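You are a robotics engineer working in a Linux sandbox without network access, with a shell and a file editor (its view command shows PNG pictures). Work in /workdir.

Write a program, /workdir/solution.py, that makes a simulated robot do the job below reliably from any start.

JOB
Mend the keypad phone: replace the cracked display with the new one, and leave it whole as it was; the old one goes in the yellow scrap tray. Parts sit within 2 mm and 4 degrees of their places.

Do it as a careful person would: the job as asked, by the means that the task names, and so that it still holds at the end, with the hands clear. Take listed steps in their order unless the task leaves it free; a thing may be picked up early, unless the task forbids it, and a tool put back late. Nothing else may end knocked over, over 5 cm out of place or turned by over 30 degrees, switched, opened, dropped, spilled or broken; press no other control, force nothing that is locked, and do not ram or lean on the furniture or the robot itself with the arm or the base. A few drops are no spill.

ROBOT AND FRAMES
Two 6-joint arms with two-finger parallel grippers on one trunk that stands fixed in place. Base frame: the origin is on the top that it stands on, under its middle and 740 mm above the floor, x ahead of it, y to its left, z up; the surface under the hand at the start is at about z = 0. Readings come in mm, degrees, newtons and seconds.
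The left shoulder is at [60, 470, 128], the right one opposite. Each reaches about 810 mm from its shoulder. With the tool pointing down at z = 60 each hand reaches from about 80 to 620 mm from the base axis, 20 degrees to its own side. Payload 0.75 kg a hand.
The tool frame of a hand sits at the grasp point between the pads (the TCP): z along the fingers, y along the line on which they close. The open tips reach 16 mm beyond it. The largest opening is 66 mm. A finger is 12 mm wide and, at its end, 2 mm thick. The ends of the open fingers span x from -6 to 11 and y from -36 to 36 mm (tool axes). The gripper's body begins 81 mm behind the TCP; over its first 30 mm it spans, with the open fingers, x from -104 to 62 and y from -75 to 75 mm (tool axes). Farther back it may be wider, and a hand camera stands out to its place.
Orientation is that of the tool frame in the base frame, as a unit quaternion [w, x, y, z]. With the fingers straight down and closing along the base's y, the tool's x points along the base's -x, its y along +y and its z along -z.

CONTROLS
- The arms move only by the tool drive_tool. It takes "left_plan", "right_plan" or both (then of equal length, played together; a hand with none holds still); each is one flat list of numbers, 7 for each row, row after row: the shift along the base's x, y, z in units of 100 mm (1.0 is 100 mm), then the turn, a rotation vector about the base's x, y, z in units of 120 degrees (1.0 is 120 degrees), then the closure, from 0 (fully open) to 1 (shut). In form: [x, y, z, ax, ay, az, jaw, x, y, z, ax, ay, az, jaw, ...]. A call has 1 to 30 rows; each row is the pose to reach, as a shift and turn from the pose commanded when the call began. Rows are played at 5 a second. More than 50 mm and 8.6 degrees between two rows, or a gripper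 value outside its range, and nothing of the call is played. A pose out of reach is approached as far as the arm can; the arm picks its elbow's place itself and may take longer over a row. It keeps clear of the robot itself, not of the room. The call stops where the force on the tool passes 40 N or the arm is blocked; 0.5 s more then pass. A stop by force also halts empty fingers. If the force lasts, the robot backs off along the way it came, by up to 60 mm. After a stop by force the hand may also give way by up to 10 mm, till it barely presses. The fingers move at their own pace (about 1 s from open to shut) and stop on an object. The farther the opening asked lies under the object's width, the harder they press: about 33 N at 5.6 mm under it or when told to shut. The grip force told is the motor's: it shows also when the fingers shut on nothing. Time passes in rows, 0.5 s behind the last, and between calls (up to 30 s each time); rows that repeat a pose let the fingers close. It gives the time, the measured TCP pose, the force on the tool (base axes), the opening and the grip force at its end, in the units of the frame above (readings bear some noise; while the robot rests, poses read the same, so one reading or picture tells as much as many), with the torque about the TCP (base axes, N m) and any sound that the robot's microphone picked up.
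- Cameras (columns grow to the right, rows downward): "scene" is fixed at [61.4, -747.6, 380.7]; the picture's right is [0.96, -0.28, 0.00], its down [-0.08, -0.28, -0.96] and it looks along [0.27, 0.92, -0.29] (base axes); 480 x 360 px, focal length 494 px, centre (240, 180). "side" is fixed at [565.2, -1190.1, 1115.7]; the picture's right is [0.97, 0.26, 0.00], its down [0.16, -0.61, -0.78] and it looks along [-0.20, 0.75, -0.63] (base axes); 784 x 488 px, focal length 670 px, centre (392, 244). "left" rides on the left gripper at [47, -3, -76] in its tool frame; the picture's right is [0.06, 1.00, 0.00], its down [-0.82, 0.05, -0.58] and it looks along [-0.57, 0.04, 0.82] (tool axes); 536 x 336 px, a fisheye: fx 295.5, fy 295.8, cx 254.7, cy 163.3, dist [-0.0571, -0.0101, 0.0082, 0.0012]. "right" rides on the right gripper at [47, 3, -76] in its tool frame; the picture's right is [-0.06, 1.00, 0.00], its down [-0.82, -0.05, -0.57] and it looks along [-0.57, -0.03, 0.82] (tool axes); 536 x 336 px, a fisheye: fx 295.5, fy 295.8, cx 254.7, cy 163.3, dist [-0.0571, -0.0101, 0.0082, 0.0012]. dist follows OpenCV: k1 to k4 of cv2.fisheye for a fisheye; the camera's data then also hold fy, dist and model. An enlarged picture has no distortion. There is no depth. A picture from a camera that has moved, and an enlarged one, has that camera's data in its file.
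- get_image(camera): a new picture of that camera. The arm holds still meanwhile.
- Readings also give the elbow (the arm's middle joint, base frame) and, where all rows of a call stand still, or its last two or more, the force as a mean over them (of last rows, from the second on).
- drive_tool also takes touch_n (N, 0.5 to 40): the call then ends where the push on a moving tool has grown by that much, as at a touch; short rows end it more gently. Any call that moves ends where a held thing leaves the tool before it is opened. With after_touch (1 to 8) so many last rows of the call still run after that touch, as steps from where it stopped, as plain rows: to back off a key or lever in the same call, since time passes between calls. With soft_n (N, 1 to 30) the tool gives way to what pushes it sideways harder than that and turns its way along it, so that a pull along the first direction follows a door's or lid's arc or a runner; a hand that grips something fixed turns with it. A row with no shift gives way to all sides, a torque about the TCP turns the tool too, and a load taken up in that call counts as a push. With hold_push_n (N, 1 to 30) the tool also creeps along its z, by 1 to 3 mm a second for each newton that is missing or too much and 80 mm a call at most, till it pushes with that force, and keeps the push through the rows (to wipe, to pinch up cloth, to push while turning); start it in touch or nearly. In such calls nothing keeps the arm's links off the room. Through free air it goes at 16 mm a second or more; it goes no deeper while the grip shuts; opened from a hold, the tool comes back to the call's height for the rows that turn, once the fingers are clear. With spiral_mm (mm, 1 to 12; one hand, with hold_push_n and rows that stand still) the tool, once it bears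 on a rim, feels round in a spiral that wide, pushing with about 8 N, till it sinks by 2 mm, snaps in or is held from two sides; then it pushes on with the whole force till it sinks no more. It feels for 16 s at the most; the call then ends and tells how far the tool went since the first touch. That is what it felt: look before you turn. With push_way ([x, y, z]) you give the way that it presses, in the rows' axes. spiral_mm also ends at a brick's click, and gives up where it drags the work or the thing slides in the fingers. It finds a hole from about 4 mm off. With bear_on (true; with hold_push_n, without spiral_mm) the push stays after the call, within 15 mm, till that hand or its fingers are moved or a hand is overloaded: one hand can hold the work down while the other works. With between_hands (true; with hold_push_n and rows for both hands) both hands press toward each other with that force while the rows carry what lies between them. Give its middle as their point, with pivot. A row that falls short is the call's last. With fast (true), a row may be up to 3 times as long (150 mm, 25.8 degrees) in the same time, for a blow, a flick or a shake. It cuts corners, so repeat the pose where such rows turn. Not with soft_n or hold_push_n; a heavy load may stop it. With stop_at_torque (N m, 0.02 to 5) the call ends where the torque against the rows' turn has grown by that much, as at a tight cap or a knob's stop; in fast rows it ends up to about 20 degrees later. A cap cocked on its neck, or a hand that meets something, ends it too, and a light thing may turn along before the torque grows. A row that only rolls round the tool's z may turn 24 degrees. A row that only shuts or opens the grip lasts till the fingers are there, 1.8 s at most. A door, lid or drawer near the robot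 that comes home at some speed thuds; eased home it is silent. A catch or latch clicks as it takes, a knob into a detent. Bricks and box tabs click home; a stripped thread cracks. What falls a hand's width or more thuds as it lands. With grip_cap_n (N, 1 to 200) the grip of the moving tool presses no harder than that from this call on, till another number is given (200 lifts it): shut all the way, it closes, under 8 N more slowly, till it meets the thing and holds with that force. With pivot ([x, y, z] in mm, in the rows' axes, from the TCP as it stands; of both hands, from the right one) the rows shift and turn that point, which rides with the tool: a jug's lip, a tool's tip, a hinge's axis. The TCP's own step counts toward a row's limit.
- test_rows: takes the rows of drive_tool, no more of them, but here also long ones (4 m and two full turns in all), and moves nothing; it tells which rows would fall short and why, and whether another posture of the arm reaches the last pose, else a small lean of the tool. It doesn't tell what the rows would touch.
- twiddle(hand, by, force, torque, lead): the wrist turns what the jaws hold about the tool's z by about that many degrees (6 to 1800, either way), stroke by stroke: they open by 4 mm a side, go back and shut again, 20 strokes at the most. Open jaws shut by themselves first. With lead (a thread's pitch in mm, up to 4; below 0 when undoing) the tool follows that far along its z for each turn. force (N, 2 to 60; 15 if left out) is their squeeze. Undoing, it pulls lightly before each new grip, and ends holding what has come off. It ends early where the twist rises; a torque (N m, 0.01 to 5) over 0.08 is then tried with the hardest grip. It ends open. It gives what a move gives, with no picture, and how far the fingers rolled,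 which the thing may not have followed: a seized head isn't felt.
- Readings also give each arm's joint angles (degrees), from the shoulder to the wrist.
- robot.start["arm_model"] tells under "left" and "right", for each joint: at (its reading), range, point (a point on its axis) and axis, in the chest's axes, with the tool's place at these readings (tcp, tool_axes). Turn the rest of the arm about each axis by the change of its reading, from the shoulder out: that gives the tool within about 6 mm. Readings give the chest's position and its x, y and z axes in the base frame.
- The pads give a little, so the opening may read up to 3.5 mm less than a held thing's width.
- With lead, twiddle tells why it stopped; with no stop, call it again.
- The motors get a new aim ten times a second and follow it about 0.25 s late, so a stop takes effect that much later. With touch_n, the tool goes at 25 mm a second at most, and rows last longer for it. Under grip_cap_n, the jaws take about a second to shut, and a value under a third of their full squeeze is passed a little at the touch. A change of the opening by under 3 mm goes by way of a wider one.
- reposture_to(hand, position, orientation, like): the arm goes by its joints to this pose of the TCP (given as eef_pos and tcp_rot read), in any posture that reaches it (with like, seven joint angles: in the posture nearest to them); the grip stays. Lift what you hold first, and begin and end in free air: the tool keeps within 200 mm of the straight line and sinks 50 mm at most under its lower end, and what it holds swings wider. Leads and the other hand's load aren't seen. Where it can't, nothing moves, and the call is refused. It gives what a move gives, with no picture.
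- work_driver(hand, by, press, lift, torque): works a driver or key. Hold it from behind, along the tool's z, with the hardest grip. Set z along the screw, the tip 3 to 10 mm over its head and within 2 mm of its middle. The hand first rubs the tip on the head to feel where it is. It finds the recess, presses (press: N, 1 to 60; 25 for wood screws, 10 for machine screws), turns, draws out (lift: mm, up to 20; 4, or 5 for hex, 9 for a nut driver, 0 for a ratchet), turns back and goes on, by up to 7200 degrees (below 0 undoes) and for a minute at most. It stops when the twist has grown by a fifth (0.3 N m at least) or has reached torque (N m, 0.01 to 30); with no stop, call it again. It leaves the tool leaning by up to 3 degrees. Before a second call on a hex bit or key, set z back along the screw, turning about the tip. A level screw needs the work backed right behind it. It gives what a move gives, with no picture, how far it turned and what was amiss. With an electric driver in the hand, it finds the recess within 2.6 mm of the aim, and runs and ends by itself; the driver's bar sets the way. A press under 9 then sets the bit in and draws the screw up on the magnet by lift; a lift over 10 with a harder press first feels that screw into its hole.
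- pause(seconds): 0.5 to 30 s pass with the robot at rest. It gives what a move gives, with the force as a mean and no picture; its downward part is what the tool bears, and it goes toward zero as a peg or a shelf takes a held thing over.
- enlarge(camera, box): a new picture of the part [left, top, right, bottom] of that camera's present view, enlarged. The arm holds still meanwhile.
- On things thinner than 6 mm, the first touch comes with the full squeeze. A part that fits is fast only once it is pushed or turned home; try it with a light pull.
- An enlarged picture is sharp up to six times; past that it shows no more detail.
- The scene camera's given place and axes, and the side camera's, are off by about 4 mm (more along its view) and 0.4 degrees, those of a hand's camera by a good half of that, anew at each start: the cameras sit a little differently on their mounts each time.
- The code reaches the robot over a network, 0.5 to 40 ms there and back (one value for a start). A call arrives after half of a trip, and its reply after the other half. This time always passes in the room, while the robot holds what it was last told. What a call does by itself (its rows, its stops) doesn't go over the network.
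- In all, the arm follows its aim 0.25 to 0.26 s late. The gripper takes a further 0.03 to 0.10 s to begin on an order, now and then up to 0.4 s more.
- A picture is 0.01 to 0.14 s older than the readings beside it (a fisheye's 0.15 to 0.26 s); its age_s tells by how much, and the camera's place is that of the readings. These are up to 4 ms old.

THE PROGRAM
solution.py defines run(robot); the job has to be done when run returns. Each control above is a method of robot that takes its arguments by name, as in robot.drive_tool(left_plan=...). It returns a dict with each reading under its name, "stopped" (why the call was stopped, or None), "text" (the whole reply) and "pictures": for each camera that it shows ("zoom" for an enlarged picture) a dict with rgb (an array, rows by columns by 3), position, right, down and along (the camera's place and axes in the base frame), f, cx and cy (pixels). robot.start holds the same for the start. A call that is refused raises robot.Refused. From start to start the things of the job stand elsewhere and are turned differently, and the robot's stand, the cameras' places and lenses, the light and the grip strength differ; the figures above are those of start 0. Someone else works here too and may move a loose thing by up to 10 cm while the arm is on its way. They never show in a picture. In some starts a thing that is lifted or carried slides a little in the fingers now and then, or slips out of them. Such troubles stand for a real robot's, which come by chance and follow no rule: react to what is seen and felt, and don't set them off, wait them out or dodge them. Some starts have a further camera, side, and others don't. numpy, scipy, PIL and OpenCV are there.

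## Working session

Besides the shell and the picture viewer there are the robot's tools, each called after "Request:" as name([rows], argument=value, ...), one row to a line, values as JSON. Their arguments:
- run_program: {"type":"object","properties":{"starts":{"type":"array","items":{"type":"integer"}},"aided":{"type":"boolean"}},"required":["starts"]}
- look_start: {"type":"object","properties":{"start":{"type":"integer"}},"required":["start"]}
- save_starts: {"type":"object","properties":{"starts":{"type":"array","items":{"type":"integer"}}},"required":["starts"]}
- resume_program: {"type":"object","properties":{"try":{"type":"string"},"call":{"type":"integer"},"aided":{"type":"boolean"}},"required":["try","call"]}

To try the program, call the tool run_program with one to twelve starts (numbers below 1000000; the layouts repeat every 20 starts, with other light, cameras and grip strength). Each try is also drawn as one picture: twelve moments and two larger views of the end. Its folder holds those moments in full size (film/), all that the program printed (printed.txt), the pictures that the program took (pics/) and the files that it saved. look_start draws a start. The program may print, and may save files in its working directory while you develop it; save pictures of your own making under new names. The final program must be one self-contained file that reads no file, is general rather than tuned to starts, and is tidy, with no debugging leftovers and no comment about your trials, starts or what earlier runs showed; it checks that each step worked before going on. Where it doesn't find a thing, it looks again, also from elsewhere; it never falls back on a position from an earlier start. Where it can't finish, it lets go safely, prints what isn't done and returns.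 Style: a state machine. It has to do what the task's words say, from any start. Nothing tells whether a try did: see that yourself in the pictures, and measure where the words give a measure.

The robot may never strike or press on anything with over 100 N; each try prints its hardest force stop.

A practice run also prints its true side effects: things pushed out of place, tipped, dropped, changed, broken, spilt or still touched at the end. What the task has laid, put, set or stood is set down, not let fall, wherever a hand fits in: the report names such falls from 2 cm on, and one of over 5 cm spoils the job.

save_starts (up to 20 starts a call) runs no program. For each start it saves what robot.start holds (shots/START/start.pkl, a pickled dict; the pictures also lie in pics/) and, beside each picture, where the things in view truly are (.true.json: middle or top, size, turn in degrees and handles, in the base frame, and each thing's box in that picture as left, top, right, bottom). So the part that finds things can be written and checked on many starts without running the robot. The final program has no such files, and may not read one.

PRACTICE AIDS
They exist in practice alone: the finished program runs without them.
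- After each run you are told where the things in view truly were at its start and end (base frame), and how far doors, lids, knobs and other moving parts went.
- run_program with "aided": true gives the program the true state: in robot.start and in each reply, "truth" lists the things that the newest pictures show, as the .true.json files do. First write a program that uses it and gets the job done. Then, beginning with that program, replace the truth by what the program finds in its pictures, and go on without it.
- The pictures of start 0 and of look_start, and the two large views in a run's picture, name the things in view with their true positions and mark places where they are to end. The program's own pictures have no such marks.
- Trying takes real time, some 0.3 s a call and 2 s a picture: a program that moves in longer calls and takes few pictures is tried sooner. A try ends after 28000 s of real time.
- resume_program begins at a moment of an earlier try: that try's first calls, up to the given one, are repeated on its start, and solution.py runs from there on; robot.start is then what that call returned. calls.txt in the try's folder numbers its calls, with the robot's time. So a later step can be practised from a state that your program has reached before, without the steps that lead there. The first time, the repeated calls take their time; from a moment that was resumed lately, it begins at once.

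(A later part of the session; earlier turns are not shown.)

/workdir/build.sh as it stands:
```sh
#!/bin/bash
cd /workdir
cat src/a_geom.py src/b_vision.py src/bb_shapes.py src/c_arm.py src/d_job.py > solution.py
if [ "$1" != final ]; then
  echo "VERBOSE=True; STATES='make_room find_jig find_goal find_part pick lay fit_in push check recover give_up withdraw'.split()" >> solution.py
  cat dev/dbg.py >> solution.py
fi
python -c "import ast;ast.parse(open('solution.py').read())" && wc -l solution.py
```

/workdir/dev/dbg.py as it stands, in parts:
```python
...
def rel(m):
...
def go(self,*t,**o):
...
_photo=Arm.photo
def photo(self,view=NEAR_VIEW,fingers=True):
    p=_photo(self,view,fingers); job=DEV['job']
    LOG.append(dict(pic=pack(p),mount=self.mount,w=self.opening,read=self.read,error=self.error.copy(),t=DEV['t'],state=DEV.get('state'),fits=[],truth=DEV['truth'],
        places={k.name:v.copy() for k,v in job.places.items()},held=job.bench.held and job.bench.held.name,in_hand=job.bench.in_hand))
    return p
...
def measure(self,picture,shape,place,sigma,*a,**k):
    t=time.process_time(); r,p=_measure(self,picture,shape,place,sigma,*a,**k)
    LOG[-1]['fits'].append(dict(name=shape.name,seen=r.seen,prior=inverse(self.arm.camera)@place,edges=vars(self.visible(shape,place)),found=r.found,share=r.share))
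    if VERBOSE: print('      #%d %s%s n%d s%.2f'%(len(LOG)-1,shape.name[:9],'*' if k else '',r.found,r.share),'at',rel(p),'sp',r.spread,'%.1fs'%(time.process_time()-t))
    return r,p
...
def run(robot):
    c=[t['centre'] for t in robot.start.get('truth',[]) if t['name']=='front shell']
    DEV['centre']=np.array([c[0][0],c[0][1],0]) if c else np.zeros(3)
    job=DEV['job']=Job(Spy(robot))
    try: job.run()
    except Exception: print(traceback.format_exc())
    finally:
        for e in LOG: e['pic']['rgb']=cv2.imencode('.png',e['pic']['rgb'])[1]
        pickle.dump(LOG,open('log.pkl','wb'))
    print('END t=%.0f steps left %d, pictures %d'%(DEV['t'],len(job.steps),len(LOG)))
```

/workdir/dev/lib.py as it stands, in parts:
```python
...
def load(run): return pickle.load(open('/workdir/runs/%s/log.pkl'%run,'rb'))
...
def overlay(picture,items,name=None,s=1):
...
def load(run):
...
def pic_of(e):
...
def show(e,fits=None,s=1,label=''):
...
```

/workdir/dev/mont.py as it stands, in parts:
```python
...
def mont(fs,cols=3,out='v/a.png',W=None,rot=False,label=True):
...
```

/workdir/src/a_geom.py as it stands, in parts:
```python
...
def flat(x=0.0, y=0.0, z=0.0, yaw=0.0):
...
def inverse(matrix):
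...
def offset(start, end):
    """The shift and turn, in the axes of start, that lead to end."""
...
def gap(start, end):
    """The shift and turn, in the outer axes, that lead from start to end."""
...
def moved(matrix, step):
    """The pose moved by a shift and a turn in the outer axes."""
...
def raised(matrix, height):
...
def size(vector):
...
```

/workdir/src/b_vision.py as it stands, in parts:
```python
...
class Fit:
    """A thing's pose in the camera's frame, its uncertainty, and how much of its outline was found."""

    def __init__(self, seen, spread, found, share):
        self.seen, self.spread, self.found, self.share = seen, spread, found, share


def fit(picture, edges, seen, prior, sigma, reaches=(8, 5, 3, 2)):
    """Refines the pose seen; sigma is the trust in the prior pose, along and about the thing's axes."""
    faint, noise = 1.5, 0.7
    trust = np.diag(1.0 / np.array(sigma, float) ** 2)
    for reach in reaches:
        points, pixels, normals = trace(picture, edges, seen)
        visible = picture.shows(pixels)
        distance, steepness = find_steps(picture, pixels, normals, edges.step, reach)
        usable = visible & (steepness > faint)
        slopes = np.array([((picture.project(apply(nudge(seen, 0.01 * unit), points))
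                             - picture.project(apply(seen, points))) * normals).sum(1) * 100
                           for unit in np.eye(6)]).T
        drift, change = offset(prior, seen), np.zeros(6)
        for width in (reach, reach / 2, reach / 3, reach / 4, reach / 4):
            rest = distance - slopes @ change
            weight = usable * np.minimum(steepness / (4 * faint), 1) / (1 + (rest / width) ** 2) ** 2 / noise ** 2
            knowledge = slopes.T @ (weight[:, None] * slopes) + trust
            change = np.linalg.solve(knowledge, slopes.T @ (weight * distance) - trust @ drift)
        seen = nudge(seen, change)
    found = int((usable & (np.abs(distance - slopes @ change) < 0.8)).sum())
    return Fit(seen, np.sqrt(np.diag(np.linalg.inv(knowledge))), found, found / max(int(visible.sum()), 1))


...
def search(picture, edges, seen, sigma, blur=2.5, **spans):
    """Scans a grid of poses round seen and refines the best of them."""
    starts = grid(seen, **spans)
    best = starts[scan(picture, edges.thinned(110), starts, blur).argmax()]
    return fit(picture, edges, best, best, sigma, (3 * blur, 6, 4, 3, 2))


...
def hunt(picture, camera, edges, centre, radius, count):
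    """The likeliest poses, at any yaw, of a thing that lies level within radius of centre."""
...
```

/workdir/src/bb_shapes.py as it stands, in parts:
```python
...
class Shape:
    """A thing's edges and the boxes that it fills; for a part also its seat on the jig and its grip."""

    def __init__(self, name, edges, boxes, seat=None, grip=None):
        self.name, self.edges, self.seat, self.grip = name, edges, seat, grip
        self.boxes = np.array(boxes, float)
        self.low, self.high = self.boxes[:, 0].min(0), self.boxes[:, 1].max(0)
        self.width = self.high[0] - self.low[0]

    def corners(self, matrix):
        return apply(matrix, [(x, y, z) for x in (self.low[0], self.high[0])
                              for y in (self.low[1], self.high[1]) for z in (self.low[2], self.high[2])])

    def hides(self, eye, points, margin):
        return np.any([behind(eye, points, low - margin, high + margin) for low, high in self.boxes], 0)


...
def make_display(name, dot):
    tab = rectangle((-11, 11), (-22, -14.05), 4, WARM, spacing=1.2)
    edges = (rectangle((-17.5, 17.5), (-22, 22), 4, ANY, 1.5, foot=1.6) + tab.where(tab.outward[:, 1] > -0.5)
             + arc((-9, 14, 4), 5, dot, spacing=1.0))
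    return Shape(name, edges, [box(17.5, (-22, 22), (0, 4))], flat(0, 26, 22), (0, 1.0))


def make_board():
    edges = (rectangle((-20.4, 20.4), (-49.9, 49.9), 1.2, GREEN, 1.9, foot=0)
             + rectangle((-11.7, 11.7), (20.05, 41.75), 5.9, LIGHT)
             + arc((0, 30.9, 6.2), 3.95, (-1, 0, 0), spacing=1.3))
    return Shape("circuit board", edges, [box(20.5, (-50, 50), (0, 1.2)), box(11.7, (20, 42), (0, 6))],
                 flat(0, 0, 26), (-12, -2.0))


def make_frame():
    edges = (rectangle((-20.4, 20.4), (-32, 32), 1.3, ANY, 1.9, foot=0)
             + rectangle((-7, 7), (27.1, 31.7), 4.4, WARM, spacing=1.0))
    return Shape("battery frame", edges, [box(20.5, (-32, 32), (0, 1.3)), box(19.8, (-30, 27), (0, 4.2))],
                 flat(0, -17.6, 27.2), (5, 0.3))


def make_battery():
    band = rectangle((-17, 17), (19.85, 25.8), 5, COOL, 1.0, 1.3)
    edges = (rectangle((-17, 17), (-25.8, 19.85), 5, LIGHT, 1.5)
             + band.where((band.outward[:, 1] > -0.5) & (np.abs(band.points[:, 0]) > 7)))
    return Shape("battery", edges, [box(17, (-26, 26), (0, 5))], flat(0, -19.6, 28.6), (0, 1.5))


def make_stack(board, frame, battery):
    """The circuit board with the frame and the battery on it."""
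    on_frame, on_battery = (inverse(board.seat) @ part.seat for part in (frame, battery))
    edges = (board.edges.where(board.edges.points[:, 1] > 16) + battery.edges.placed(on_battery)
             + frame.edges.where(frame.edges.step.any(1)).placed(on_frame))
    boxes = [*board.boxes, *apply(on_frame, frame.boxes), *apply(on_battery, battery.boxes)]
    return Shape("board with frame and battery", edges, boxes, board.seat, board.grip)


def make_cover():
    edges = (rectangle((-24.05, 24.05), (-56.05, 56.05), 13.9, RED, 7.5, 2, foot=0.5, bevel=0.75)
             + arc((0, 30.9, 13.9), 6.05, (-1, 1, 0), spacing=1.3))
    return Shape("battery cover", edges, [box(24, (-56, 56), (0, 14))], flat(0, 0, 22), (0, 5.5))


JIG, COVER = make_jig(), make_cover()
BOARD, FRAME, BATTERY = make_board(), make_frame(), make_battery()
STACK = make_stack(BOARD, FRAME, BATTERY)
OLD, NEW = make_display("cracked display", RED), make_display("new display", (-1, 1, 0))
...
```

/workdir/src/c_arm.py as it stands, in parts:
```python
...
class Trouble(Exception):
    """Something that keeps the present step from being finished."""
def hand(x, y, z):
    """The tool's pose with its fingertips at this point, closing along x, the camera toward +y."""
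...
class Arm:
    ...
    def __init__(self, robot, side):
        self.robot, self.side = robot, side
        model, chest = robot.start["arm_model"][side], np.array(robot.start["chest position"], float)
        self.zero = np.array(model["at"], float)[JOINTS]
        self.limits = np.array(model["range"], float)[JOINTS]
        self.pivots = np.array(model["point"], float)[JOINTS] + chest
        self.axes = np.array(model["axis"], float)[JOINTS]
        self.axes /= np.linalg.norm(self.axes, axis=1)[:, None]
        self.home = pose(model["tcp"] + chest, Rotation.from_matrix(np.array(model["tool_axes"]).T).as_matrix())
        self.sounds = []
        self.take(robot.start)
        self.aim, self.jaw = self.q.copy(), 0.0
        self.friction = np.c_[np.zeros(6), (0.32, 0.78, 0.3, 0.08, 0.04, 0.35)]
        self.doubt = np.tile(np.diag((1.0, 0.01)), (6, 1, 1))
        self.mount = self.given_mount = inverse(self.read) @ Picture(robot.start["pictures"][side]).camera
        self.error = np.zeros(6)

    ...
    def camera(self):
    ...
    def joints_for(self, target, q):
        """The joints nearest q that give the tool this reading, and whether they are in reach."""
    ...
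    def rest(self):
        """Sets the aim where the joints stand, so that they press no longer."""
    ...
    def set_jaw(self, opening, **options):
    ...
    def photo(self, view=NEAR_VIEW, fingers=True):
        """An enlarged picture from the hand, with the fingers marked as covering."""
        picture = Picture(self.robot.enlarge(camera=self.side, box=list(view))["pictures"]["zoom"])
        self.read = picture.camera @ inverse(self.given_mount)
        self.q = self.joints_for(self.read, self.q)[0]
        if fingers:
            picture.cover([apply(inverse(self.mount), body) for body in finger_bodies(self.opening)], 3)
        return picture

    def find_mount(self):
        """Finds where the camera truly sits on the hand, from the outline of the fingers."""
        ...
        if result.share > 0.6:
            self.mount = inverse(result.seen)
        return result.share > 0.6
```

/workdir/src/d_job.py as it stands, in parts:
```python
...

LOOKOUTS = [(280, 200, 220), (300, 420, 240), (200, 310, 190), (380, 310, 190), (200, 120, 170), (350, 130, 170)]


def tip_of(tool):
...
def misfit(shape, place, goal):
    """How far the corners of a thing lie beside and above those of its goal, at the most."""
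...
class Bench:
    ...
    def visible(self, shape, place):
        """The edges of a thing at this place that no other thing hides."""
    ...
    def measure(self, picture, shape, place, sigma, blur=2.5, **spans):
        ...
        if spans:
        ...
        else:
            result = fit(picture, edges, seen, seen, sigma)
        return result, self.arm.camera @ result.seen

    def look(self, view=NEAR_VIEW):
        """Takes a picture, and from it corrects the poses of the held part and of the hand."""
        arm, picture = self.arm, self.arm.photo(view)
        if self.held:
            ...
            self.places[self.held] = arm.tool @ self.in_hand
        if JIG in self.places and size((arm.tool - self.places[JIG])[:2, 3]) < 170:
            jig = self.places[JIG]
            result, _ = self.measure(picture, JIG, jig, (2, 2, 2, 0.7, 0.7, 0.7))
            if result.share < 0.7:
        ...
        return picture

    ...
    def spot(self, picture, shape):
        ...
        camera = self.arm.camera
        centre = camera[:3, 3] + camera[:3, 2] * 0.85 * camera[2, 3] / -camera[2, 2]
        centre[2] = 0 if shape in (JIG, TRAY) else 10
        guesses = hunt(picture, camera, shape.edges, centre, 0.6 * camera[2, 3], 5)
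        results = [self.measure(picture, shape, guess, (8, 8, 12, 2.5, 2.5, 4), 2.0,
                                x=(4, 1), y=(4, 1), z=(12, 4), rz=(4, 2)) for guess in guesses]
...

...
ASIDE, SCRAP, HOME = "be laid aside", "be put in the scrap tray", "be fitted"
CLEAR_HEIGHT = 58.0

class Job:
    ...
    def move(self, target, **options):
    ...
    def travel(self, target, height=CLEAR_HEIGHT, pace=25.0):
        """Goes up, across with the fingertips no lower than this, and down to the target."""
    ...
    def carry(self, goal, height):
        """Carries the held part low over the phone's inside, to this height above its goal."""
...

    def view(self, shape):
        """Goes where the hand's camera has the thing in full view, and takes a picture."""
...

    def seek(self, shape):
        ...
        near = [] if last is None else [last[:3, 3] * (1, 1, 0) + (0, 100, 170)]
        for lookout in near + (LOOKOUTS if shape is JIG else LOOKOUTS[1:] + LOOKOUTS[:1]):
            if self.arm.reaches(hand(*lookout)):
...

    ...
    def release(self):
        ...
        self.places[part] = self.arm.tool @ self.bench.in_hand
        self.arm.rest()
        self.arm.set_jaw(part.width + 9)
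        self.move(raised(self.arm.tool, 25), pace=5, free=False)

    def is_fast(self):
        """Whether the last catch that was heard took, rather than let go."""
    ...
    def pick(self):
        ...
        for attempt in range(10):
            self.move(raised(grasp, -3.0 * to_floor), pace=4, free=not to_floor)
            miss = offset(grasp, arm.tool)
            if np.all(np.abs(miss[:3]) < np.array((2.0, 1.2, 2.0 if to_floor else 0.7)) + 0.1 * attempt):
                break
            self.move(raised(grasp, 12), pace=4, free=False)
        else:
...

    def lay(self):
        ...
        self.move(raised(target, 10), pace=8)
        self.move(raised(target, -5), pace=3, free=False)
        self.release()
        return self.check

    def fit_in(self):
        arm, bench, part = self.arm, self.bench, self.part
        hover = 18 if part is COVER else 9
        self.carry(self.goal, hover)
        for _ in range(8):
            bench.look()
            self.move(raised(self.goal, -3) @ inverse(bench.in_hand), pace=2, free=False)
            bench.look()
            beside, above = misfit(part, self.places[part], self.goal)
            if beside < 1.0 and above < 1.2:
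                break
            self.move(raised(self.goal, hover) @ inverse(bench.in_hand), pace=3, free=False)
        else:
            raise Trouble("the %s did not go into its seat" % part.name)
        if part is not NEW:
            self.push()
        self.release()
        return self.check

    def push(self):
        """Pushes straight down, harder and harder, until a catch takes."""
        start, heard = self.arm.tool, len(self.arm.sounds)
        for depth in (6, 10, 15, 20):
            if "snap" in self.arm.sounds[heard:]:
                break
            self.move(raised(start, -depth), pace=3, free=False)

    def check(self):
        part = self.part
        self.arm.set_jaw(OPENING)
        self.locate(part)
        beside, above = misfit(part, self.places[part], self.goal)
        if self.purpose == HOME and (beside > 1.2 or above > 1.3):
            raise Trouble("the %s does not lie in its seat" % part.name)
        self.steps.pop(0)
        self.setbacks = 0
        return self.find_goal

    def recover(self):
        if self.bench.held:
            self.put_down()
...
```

```bash
cd /workdir && python - <<'EOF'
exec(open('/workdir/dev/lib.py').read())
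L=load('019_start0')
e=L[4]; p=pic_of(e); cam=moved(e['read'],e['error'])@e['mount']
J=e['places']['jig']
g=hunt(p,cam,NEW.edges,J[:3,3]+(-30,190,12),40,1)[0]
r=search(p,NEW.edges,inverse(cam)@g,(8,8,12,1.5,1.5,4),2.0,x=(4,1),y=(4,1),z=(12,4),rz=(4,2)); print(r.share,offset(J,cam@r.seen))
a=overlay(p,[(NEW.edges,r.seen)],s=5)[100:800,900:1500]
b=show(L[23],[0],s=6)[1400:2100,950:1550]
c=show(L[26],[1],s=3)[200:900,550:1150]
mont([a,b,c],3)
EOF
```

```text
1.0 [-30.59 190.77  11.22   0.42  -0.45   0.32]
```

View /workdir/v/a.png

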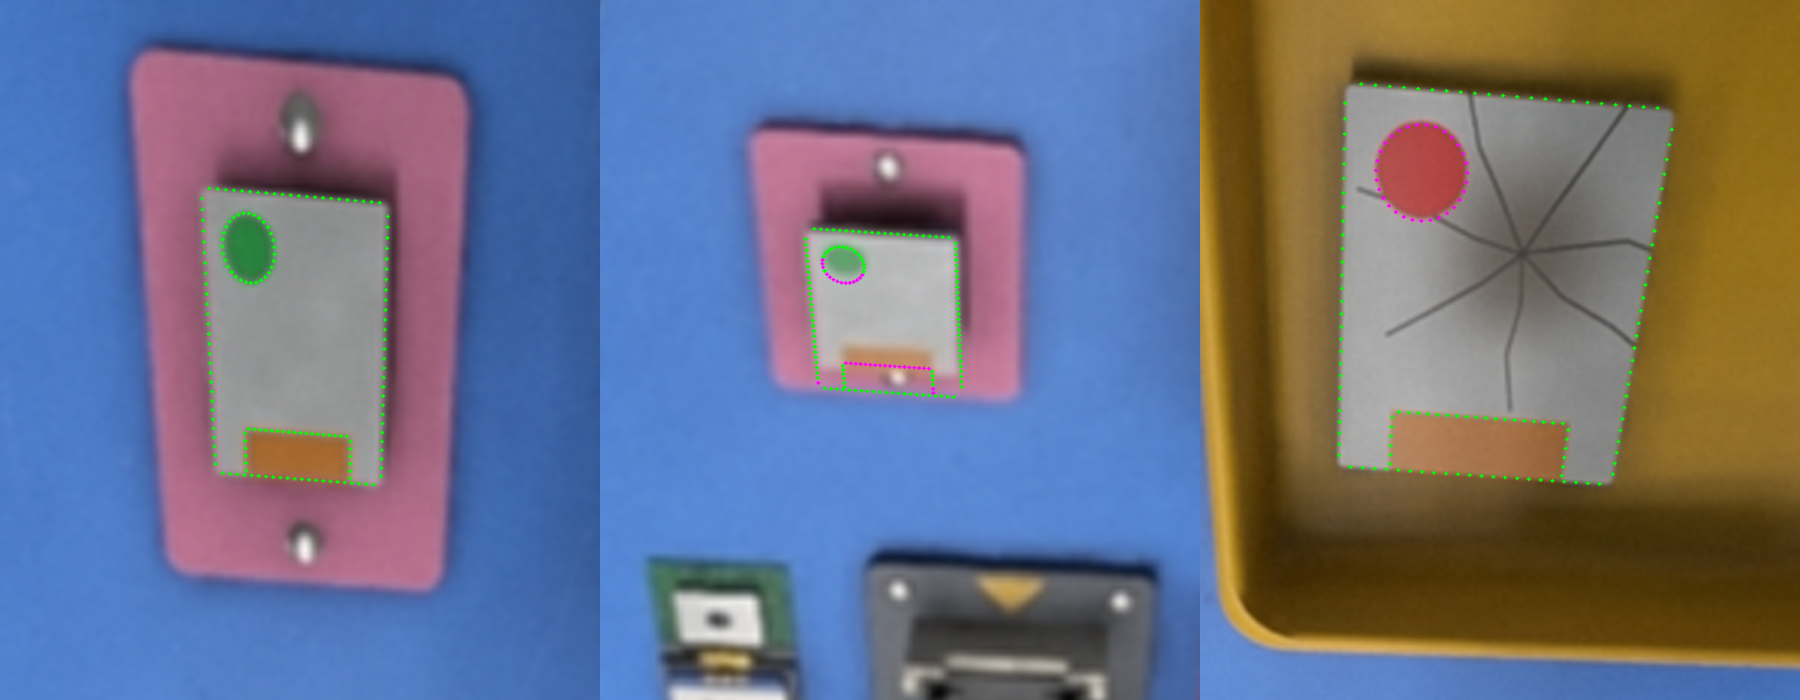

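```bash
cd /workdir && python - <<'EOF'
import re
def sub(f,a,b,n=1):
    s=open(f).read(); assert s.count(a)>=1,(f,a); open(f,'w').write(s.replace(a,b) if n==0 else s.replace(a,b,n))
V='src/b_vision.py'; S='src/bb_shapes.py'; A='src/c_arm.py'; D='src/d_job.py'
sub(V,'''    """A thing's pose in the camera's frame, its uncertainty, and how much of its outline was found."""

    def __init__(self, seen, spread, found, share):
        self.seen, self.spread, self.found, self.share = seen, spread, found, share
''','''    """A thing's pose in the camera's frame, with the points of its edges that were in view and found."""

    def __init__(self, seen, visible, hits):
        self.seen, self.visible, self.hits = seen, visible, hits
        self.found = int(hits.sum())
        self.share = self.found / max(int(visible.sum()), 1)
''')
sub(V,'''    found = int((usable & (np.abs(distance - slopes @ change) < 0.8)).sum())
    return Fit(seen, np.sqrt(np.diag(np.linalg.inv(knowledge))), found, found / max(int(visible.sum()), 1))
''','''    return Fit(seen, visible, usable & (np.abs(distance - slopes @ change) < 0.8))
''')
sub(V,'(3 * blur, 6, 4, 3, 2))','(2 * blur, 1.5 * blur, 3, 2))')
sub(S,'''its seat on the jig and its grip."""

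    def __init__(self, name, edges, boxes, seat=None, grip=None):
        self.name, self.edges, self.seat, self.grip = name, edges, seat, grip
''','''its seat on the jig and its grip.

    The grip is the place of the fingertips along y and z; rim is the height of the seat's guides;
    mark is the colour step that tells the thing from its twin.
    """

    def __init__(self, name, edges, boxes, seat=None, grip=None, rim=0.0, mark=None):
        self.name, self.edges, self.seat, self.grip, self.rim, self.mark = name, edges, seat, grip, rim, mark
''')
sub(S,'flat(0, 26, 22), (0, 1.0))','flat(0, 26, 22), (0, 1.0), 1.7, dot)')
sub(S,'flat(0, 0, 26), (-12, -2.0))','flat(0, 0, 26), (-12, -1.5), 3.0)')
sub(S,'flat(0, -17.6, 27.2), (5, 0.3))','flat(0, -17.6, 27.2), (5, 1.0), 1.8)')
sub(S,'flat(0, -19.6, 28.6), (0, 1.5))','flat(0, -19.6, 28.6), (0, 3.3), 2.8)')
sub(S,'board.seat, board.grip)','board.seat, board.grip, board.rim)')
sub(S,'flat(0, 0, 22), (0, 5.5))','flat(0, 0, 22), (0, 5.5), 6.5)')
sub(A,'''        self.read = picture.camera @ inverse(self.given_mount)
        self.q = self.joints_for(self.read, self.q)[0]
''','')
sub(A,'self.mount = self.given_mount = inverse','self.mount = inverse')
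sub(D,'''LOOKOUTS = [(280, 200, 220), (300, 420, 240), (200, 310, 190), (380, 310, 190), (200, 120, 170), (350, 130, 170)]
''','''LOOKOUTS = [(300, 290, 190), (270, 160, 190), (300, 420, 190), (190, 330, 170), (400, 340, 170),
            (180, 190, 150), (380, 210, 150), (240, 50, 150)]
''')
sub(D,'''            result = fit(picture, edges, seen, seen, sigma)
        return''','''            result = fit(picture, edges, seen, seen, sigma)
        marked = result.visible & np.all(edges.step == (shape.mark or np.nan), axis=1)
        if result.hits[marked].sum() < 0.4 * marked.sum():
            result.found, result.share = 0, 0.0
        return''')
sub(D,'''        if JIG in self.places and size((arm.tool - self.places[JIG])[:2, 3]) < 170:
            jig = self.places[JIG]
''','''        jig = self.places.get(JIG)
        if jig is not None and np.all(np.abs(tip_of(inverse(jig) @ arm.tool) - (0, 25, 0)) < (40, 70, 110)):
''')
sub(D,'centre = camera[:3, 3] + camera[:3, 2] * 0.85 * camera[2, 3] / -camera[2, 2]','centre = camera[:3, 3] + camera[:3, 2] * 0.75 * camera[2, 3] / -camera[2, 2]')
sub(D,'(8, 8, 12, 2.5, 2.5, 4), 2.0','(8, 8, 12, 1.5, 1.5, 4), 2.0')
sub(D,'near + (LOOKOUTS if shape is JIG else LOOKOUTS[1:] + LOOKOUTS[:1])','near + LOOKOUTS')
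sub(D,'''        self.arm.rest()
''','')
sub(D,'''            self.move(raised(grasp, -3.0 * to_floor), pace=4, free=not to_floor)
            miss = offset(grasp, arm.tool)
            if np.all(np.abs(miss[:3]) < np.array((2.0, 1.2, 2.0 if to_floor else 0.7)) + 0.1 * attempt):
                break
''','''            miss = self.touch_down(grasp) if to_floor else self.sink(grasp)
            if np.all(np.abs(miss[:3]) < np.array((3.0, 1.5, 1.5 if to_floor else 0.6)) + 0.1 * attempt):
                break
''')
sub(D,'''    def view(self, shape):''','''    def sink(self, target):
        self.move(target, pace=4)
        return offset(target, self.arm.tool)

    def touch_down(self, target):
        """Goes down through the target until the hand stays behind, and tells where it rests."""
        for depth in (4, 7, 10):
            self.move(raised(target, -depth), pace=3, free=False)
            if (self.arm.tool - target)[2, 3] + depth > 3:
                break
        return offset(target, self.arm.tool)

    def view(self, shape):''')
sub(D,'''        self.move(raised(target, -5), pace=3, free=False)
''','''        self.touch_down(target)
''')
s=open(D).read()
a=s.index('    def fit_in(self):'); b=s.index('    def check(self):')
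s=s[:a]+'''    def fit_in(self):
        """Sets the part on its guides and, pressing lightly, slides it toward the seat until it sinks in."""
        bench, part = self.bench, self.part
        for _ in range(5):
            self.carry(self.goal, 18 if part is COVER else 9)
            bench.look()
            seated, trim = self.goal @ inverse(bench.in_hand), np.array((0, 0, part.rim - 3.0, 0, 0, 0))
            for _ in range(7):
                self.move(moved(seated, trim), pace=2, free=False)
                bench.look()
                beside, above = misfit(part, self.places[part], self.goal)
                if beside < 1.0 and above < 1.0:
                    return self.push
                miss = gap(self.goal, self.places[part])
                trim = np.clip(trim - 0.8 * miss * (1, 1, 0, 0, 0, 1), -4, 4)
                trim[2] = miss[2] - 4
        raise Trouble("the %s did not go into its seat" % part.name)

    def push(self):
        """Pushes straight down, harder and harder, until the catch takes, and lets go."""
        start = self.arm.tool
        for depth in (6, 10, 14):
            if self.part in CATCHES and not self.is_fast():
                self.move(raised(start, -depth), pace=3, free=False)
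        self.release()
        return self.check

    def press(self):
        """Presses the seated part home with shut fingers."""
        top = self.places[JIG] @ (COVER.seat @ hand(0, 0, 14) if self.part is COVER else BATTERY.seat @ hand(0, 0, 5))
        self.arm.set_jaw(0, grip_cap_n=10)
        self.travel(raised(top, 10))
        for depth in (5, 10, 16, 22):
            if not self.is_fast():
                self.move(raised(top, -depth), pace=3, free=False)
        self.move(raised(top, 25), pace=5, free=False)
        if not self.is_fast():
            raise Trouble("the catch of the %s did not take" % self.part.name)
        return self.check

'''+s[b:]
open(D,'w').write(s)
sub(D,'''        self.steps.pop(0)
''','''        if self.purpose == HOME and part in CATCHES and not self.is_fast():
            return self.press
        self.steps.pop(0)
''')
sub(D,'CLEAR_HEIGHT = 58.0','CATCHES = (STACK, FRAME, COVER)\nCLEAR_HEIGHT = 58.0')
sub('dev/dbg.py',"'at',rel(p),'sp',r.spread,'%.1fs'%(time.process_time()-t))","'at',rel(p))")
sub('dev/dbg.py',"    p=_photo(self,view,fingers); job=DEV['job']\n","    p=_photo(self,view,fingers); job=DEV['job']; DEV.setdefault('given',[]).append((inverse(self.read)@p.camera)[:3,3])\n")
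sub('dev/dbg.py',"    print('END","    print('given mount sd',np.std(DEV['given'],0))\n    print('END")
sub('build.sh','fit_in push','fit_in push press')
EOF
cat > dev/summ.py <<'EOF'
import sys,glob,re
for d in sorted(glob.glob('/workdir/runs/%s_start*'%sys.argv[1]),key=lambda s:int(s.split('start')[1])):
    T=open(d+'/printed.txt').read().split('\n'); out=[]; st=None; n=0
    for l in T:
        m=re.match(r'([A-Z_]+) (.*) t=(\d+)',l)
        if m and m[1]!='END':
            if st in('FIT_IN',): out[-1]+='(%d)'%n
            st=m[1]; n=0
            if st in ('PICK','LAY','FIT_IN','PRESS','RECOVER','GIVE_UP'): out.append({'PICK':'| %s@%s'%(m[2][:9].replace(' ','_'),m[3])}.get(st,st.lower()))
        elif l.startswith('    go'): n+=1
        elif l.startswith(('Setback','Not done','Traceback','END','The hand')) or 'Error' in l: out.append('\n     **'+l+'**')
        elif '>>' in l: out.append('<'+re.sub(r"heard: |[\[\]']|stopped in row \d+ \(left hand\): |; the commanded.*","",l.split(None,2)[2])+'>')
    print(d.split('/')[-1],' '.join(out))
EOF
./build.sh
```

```text
1113 solution.py
```

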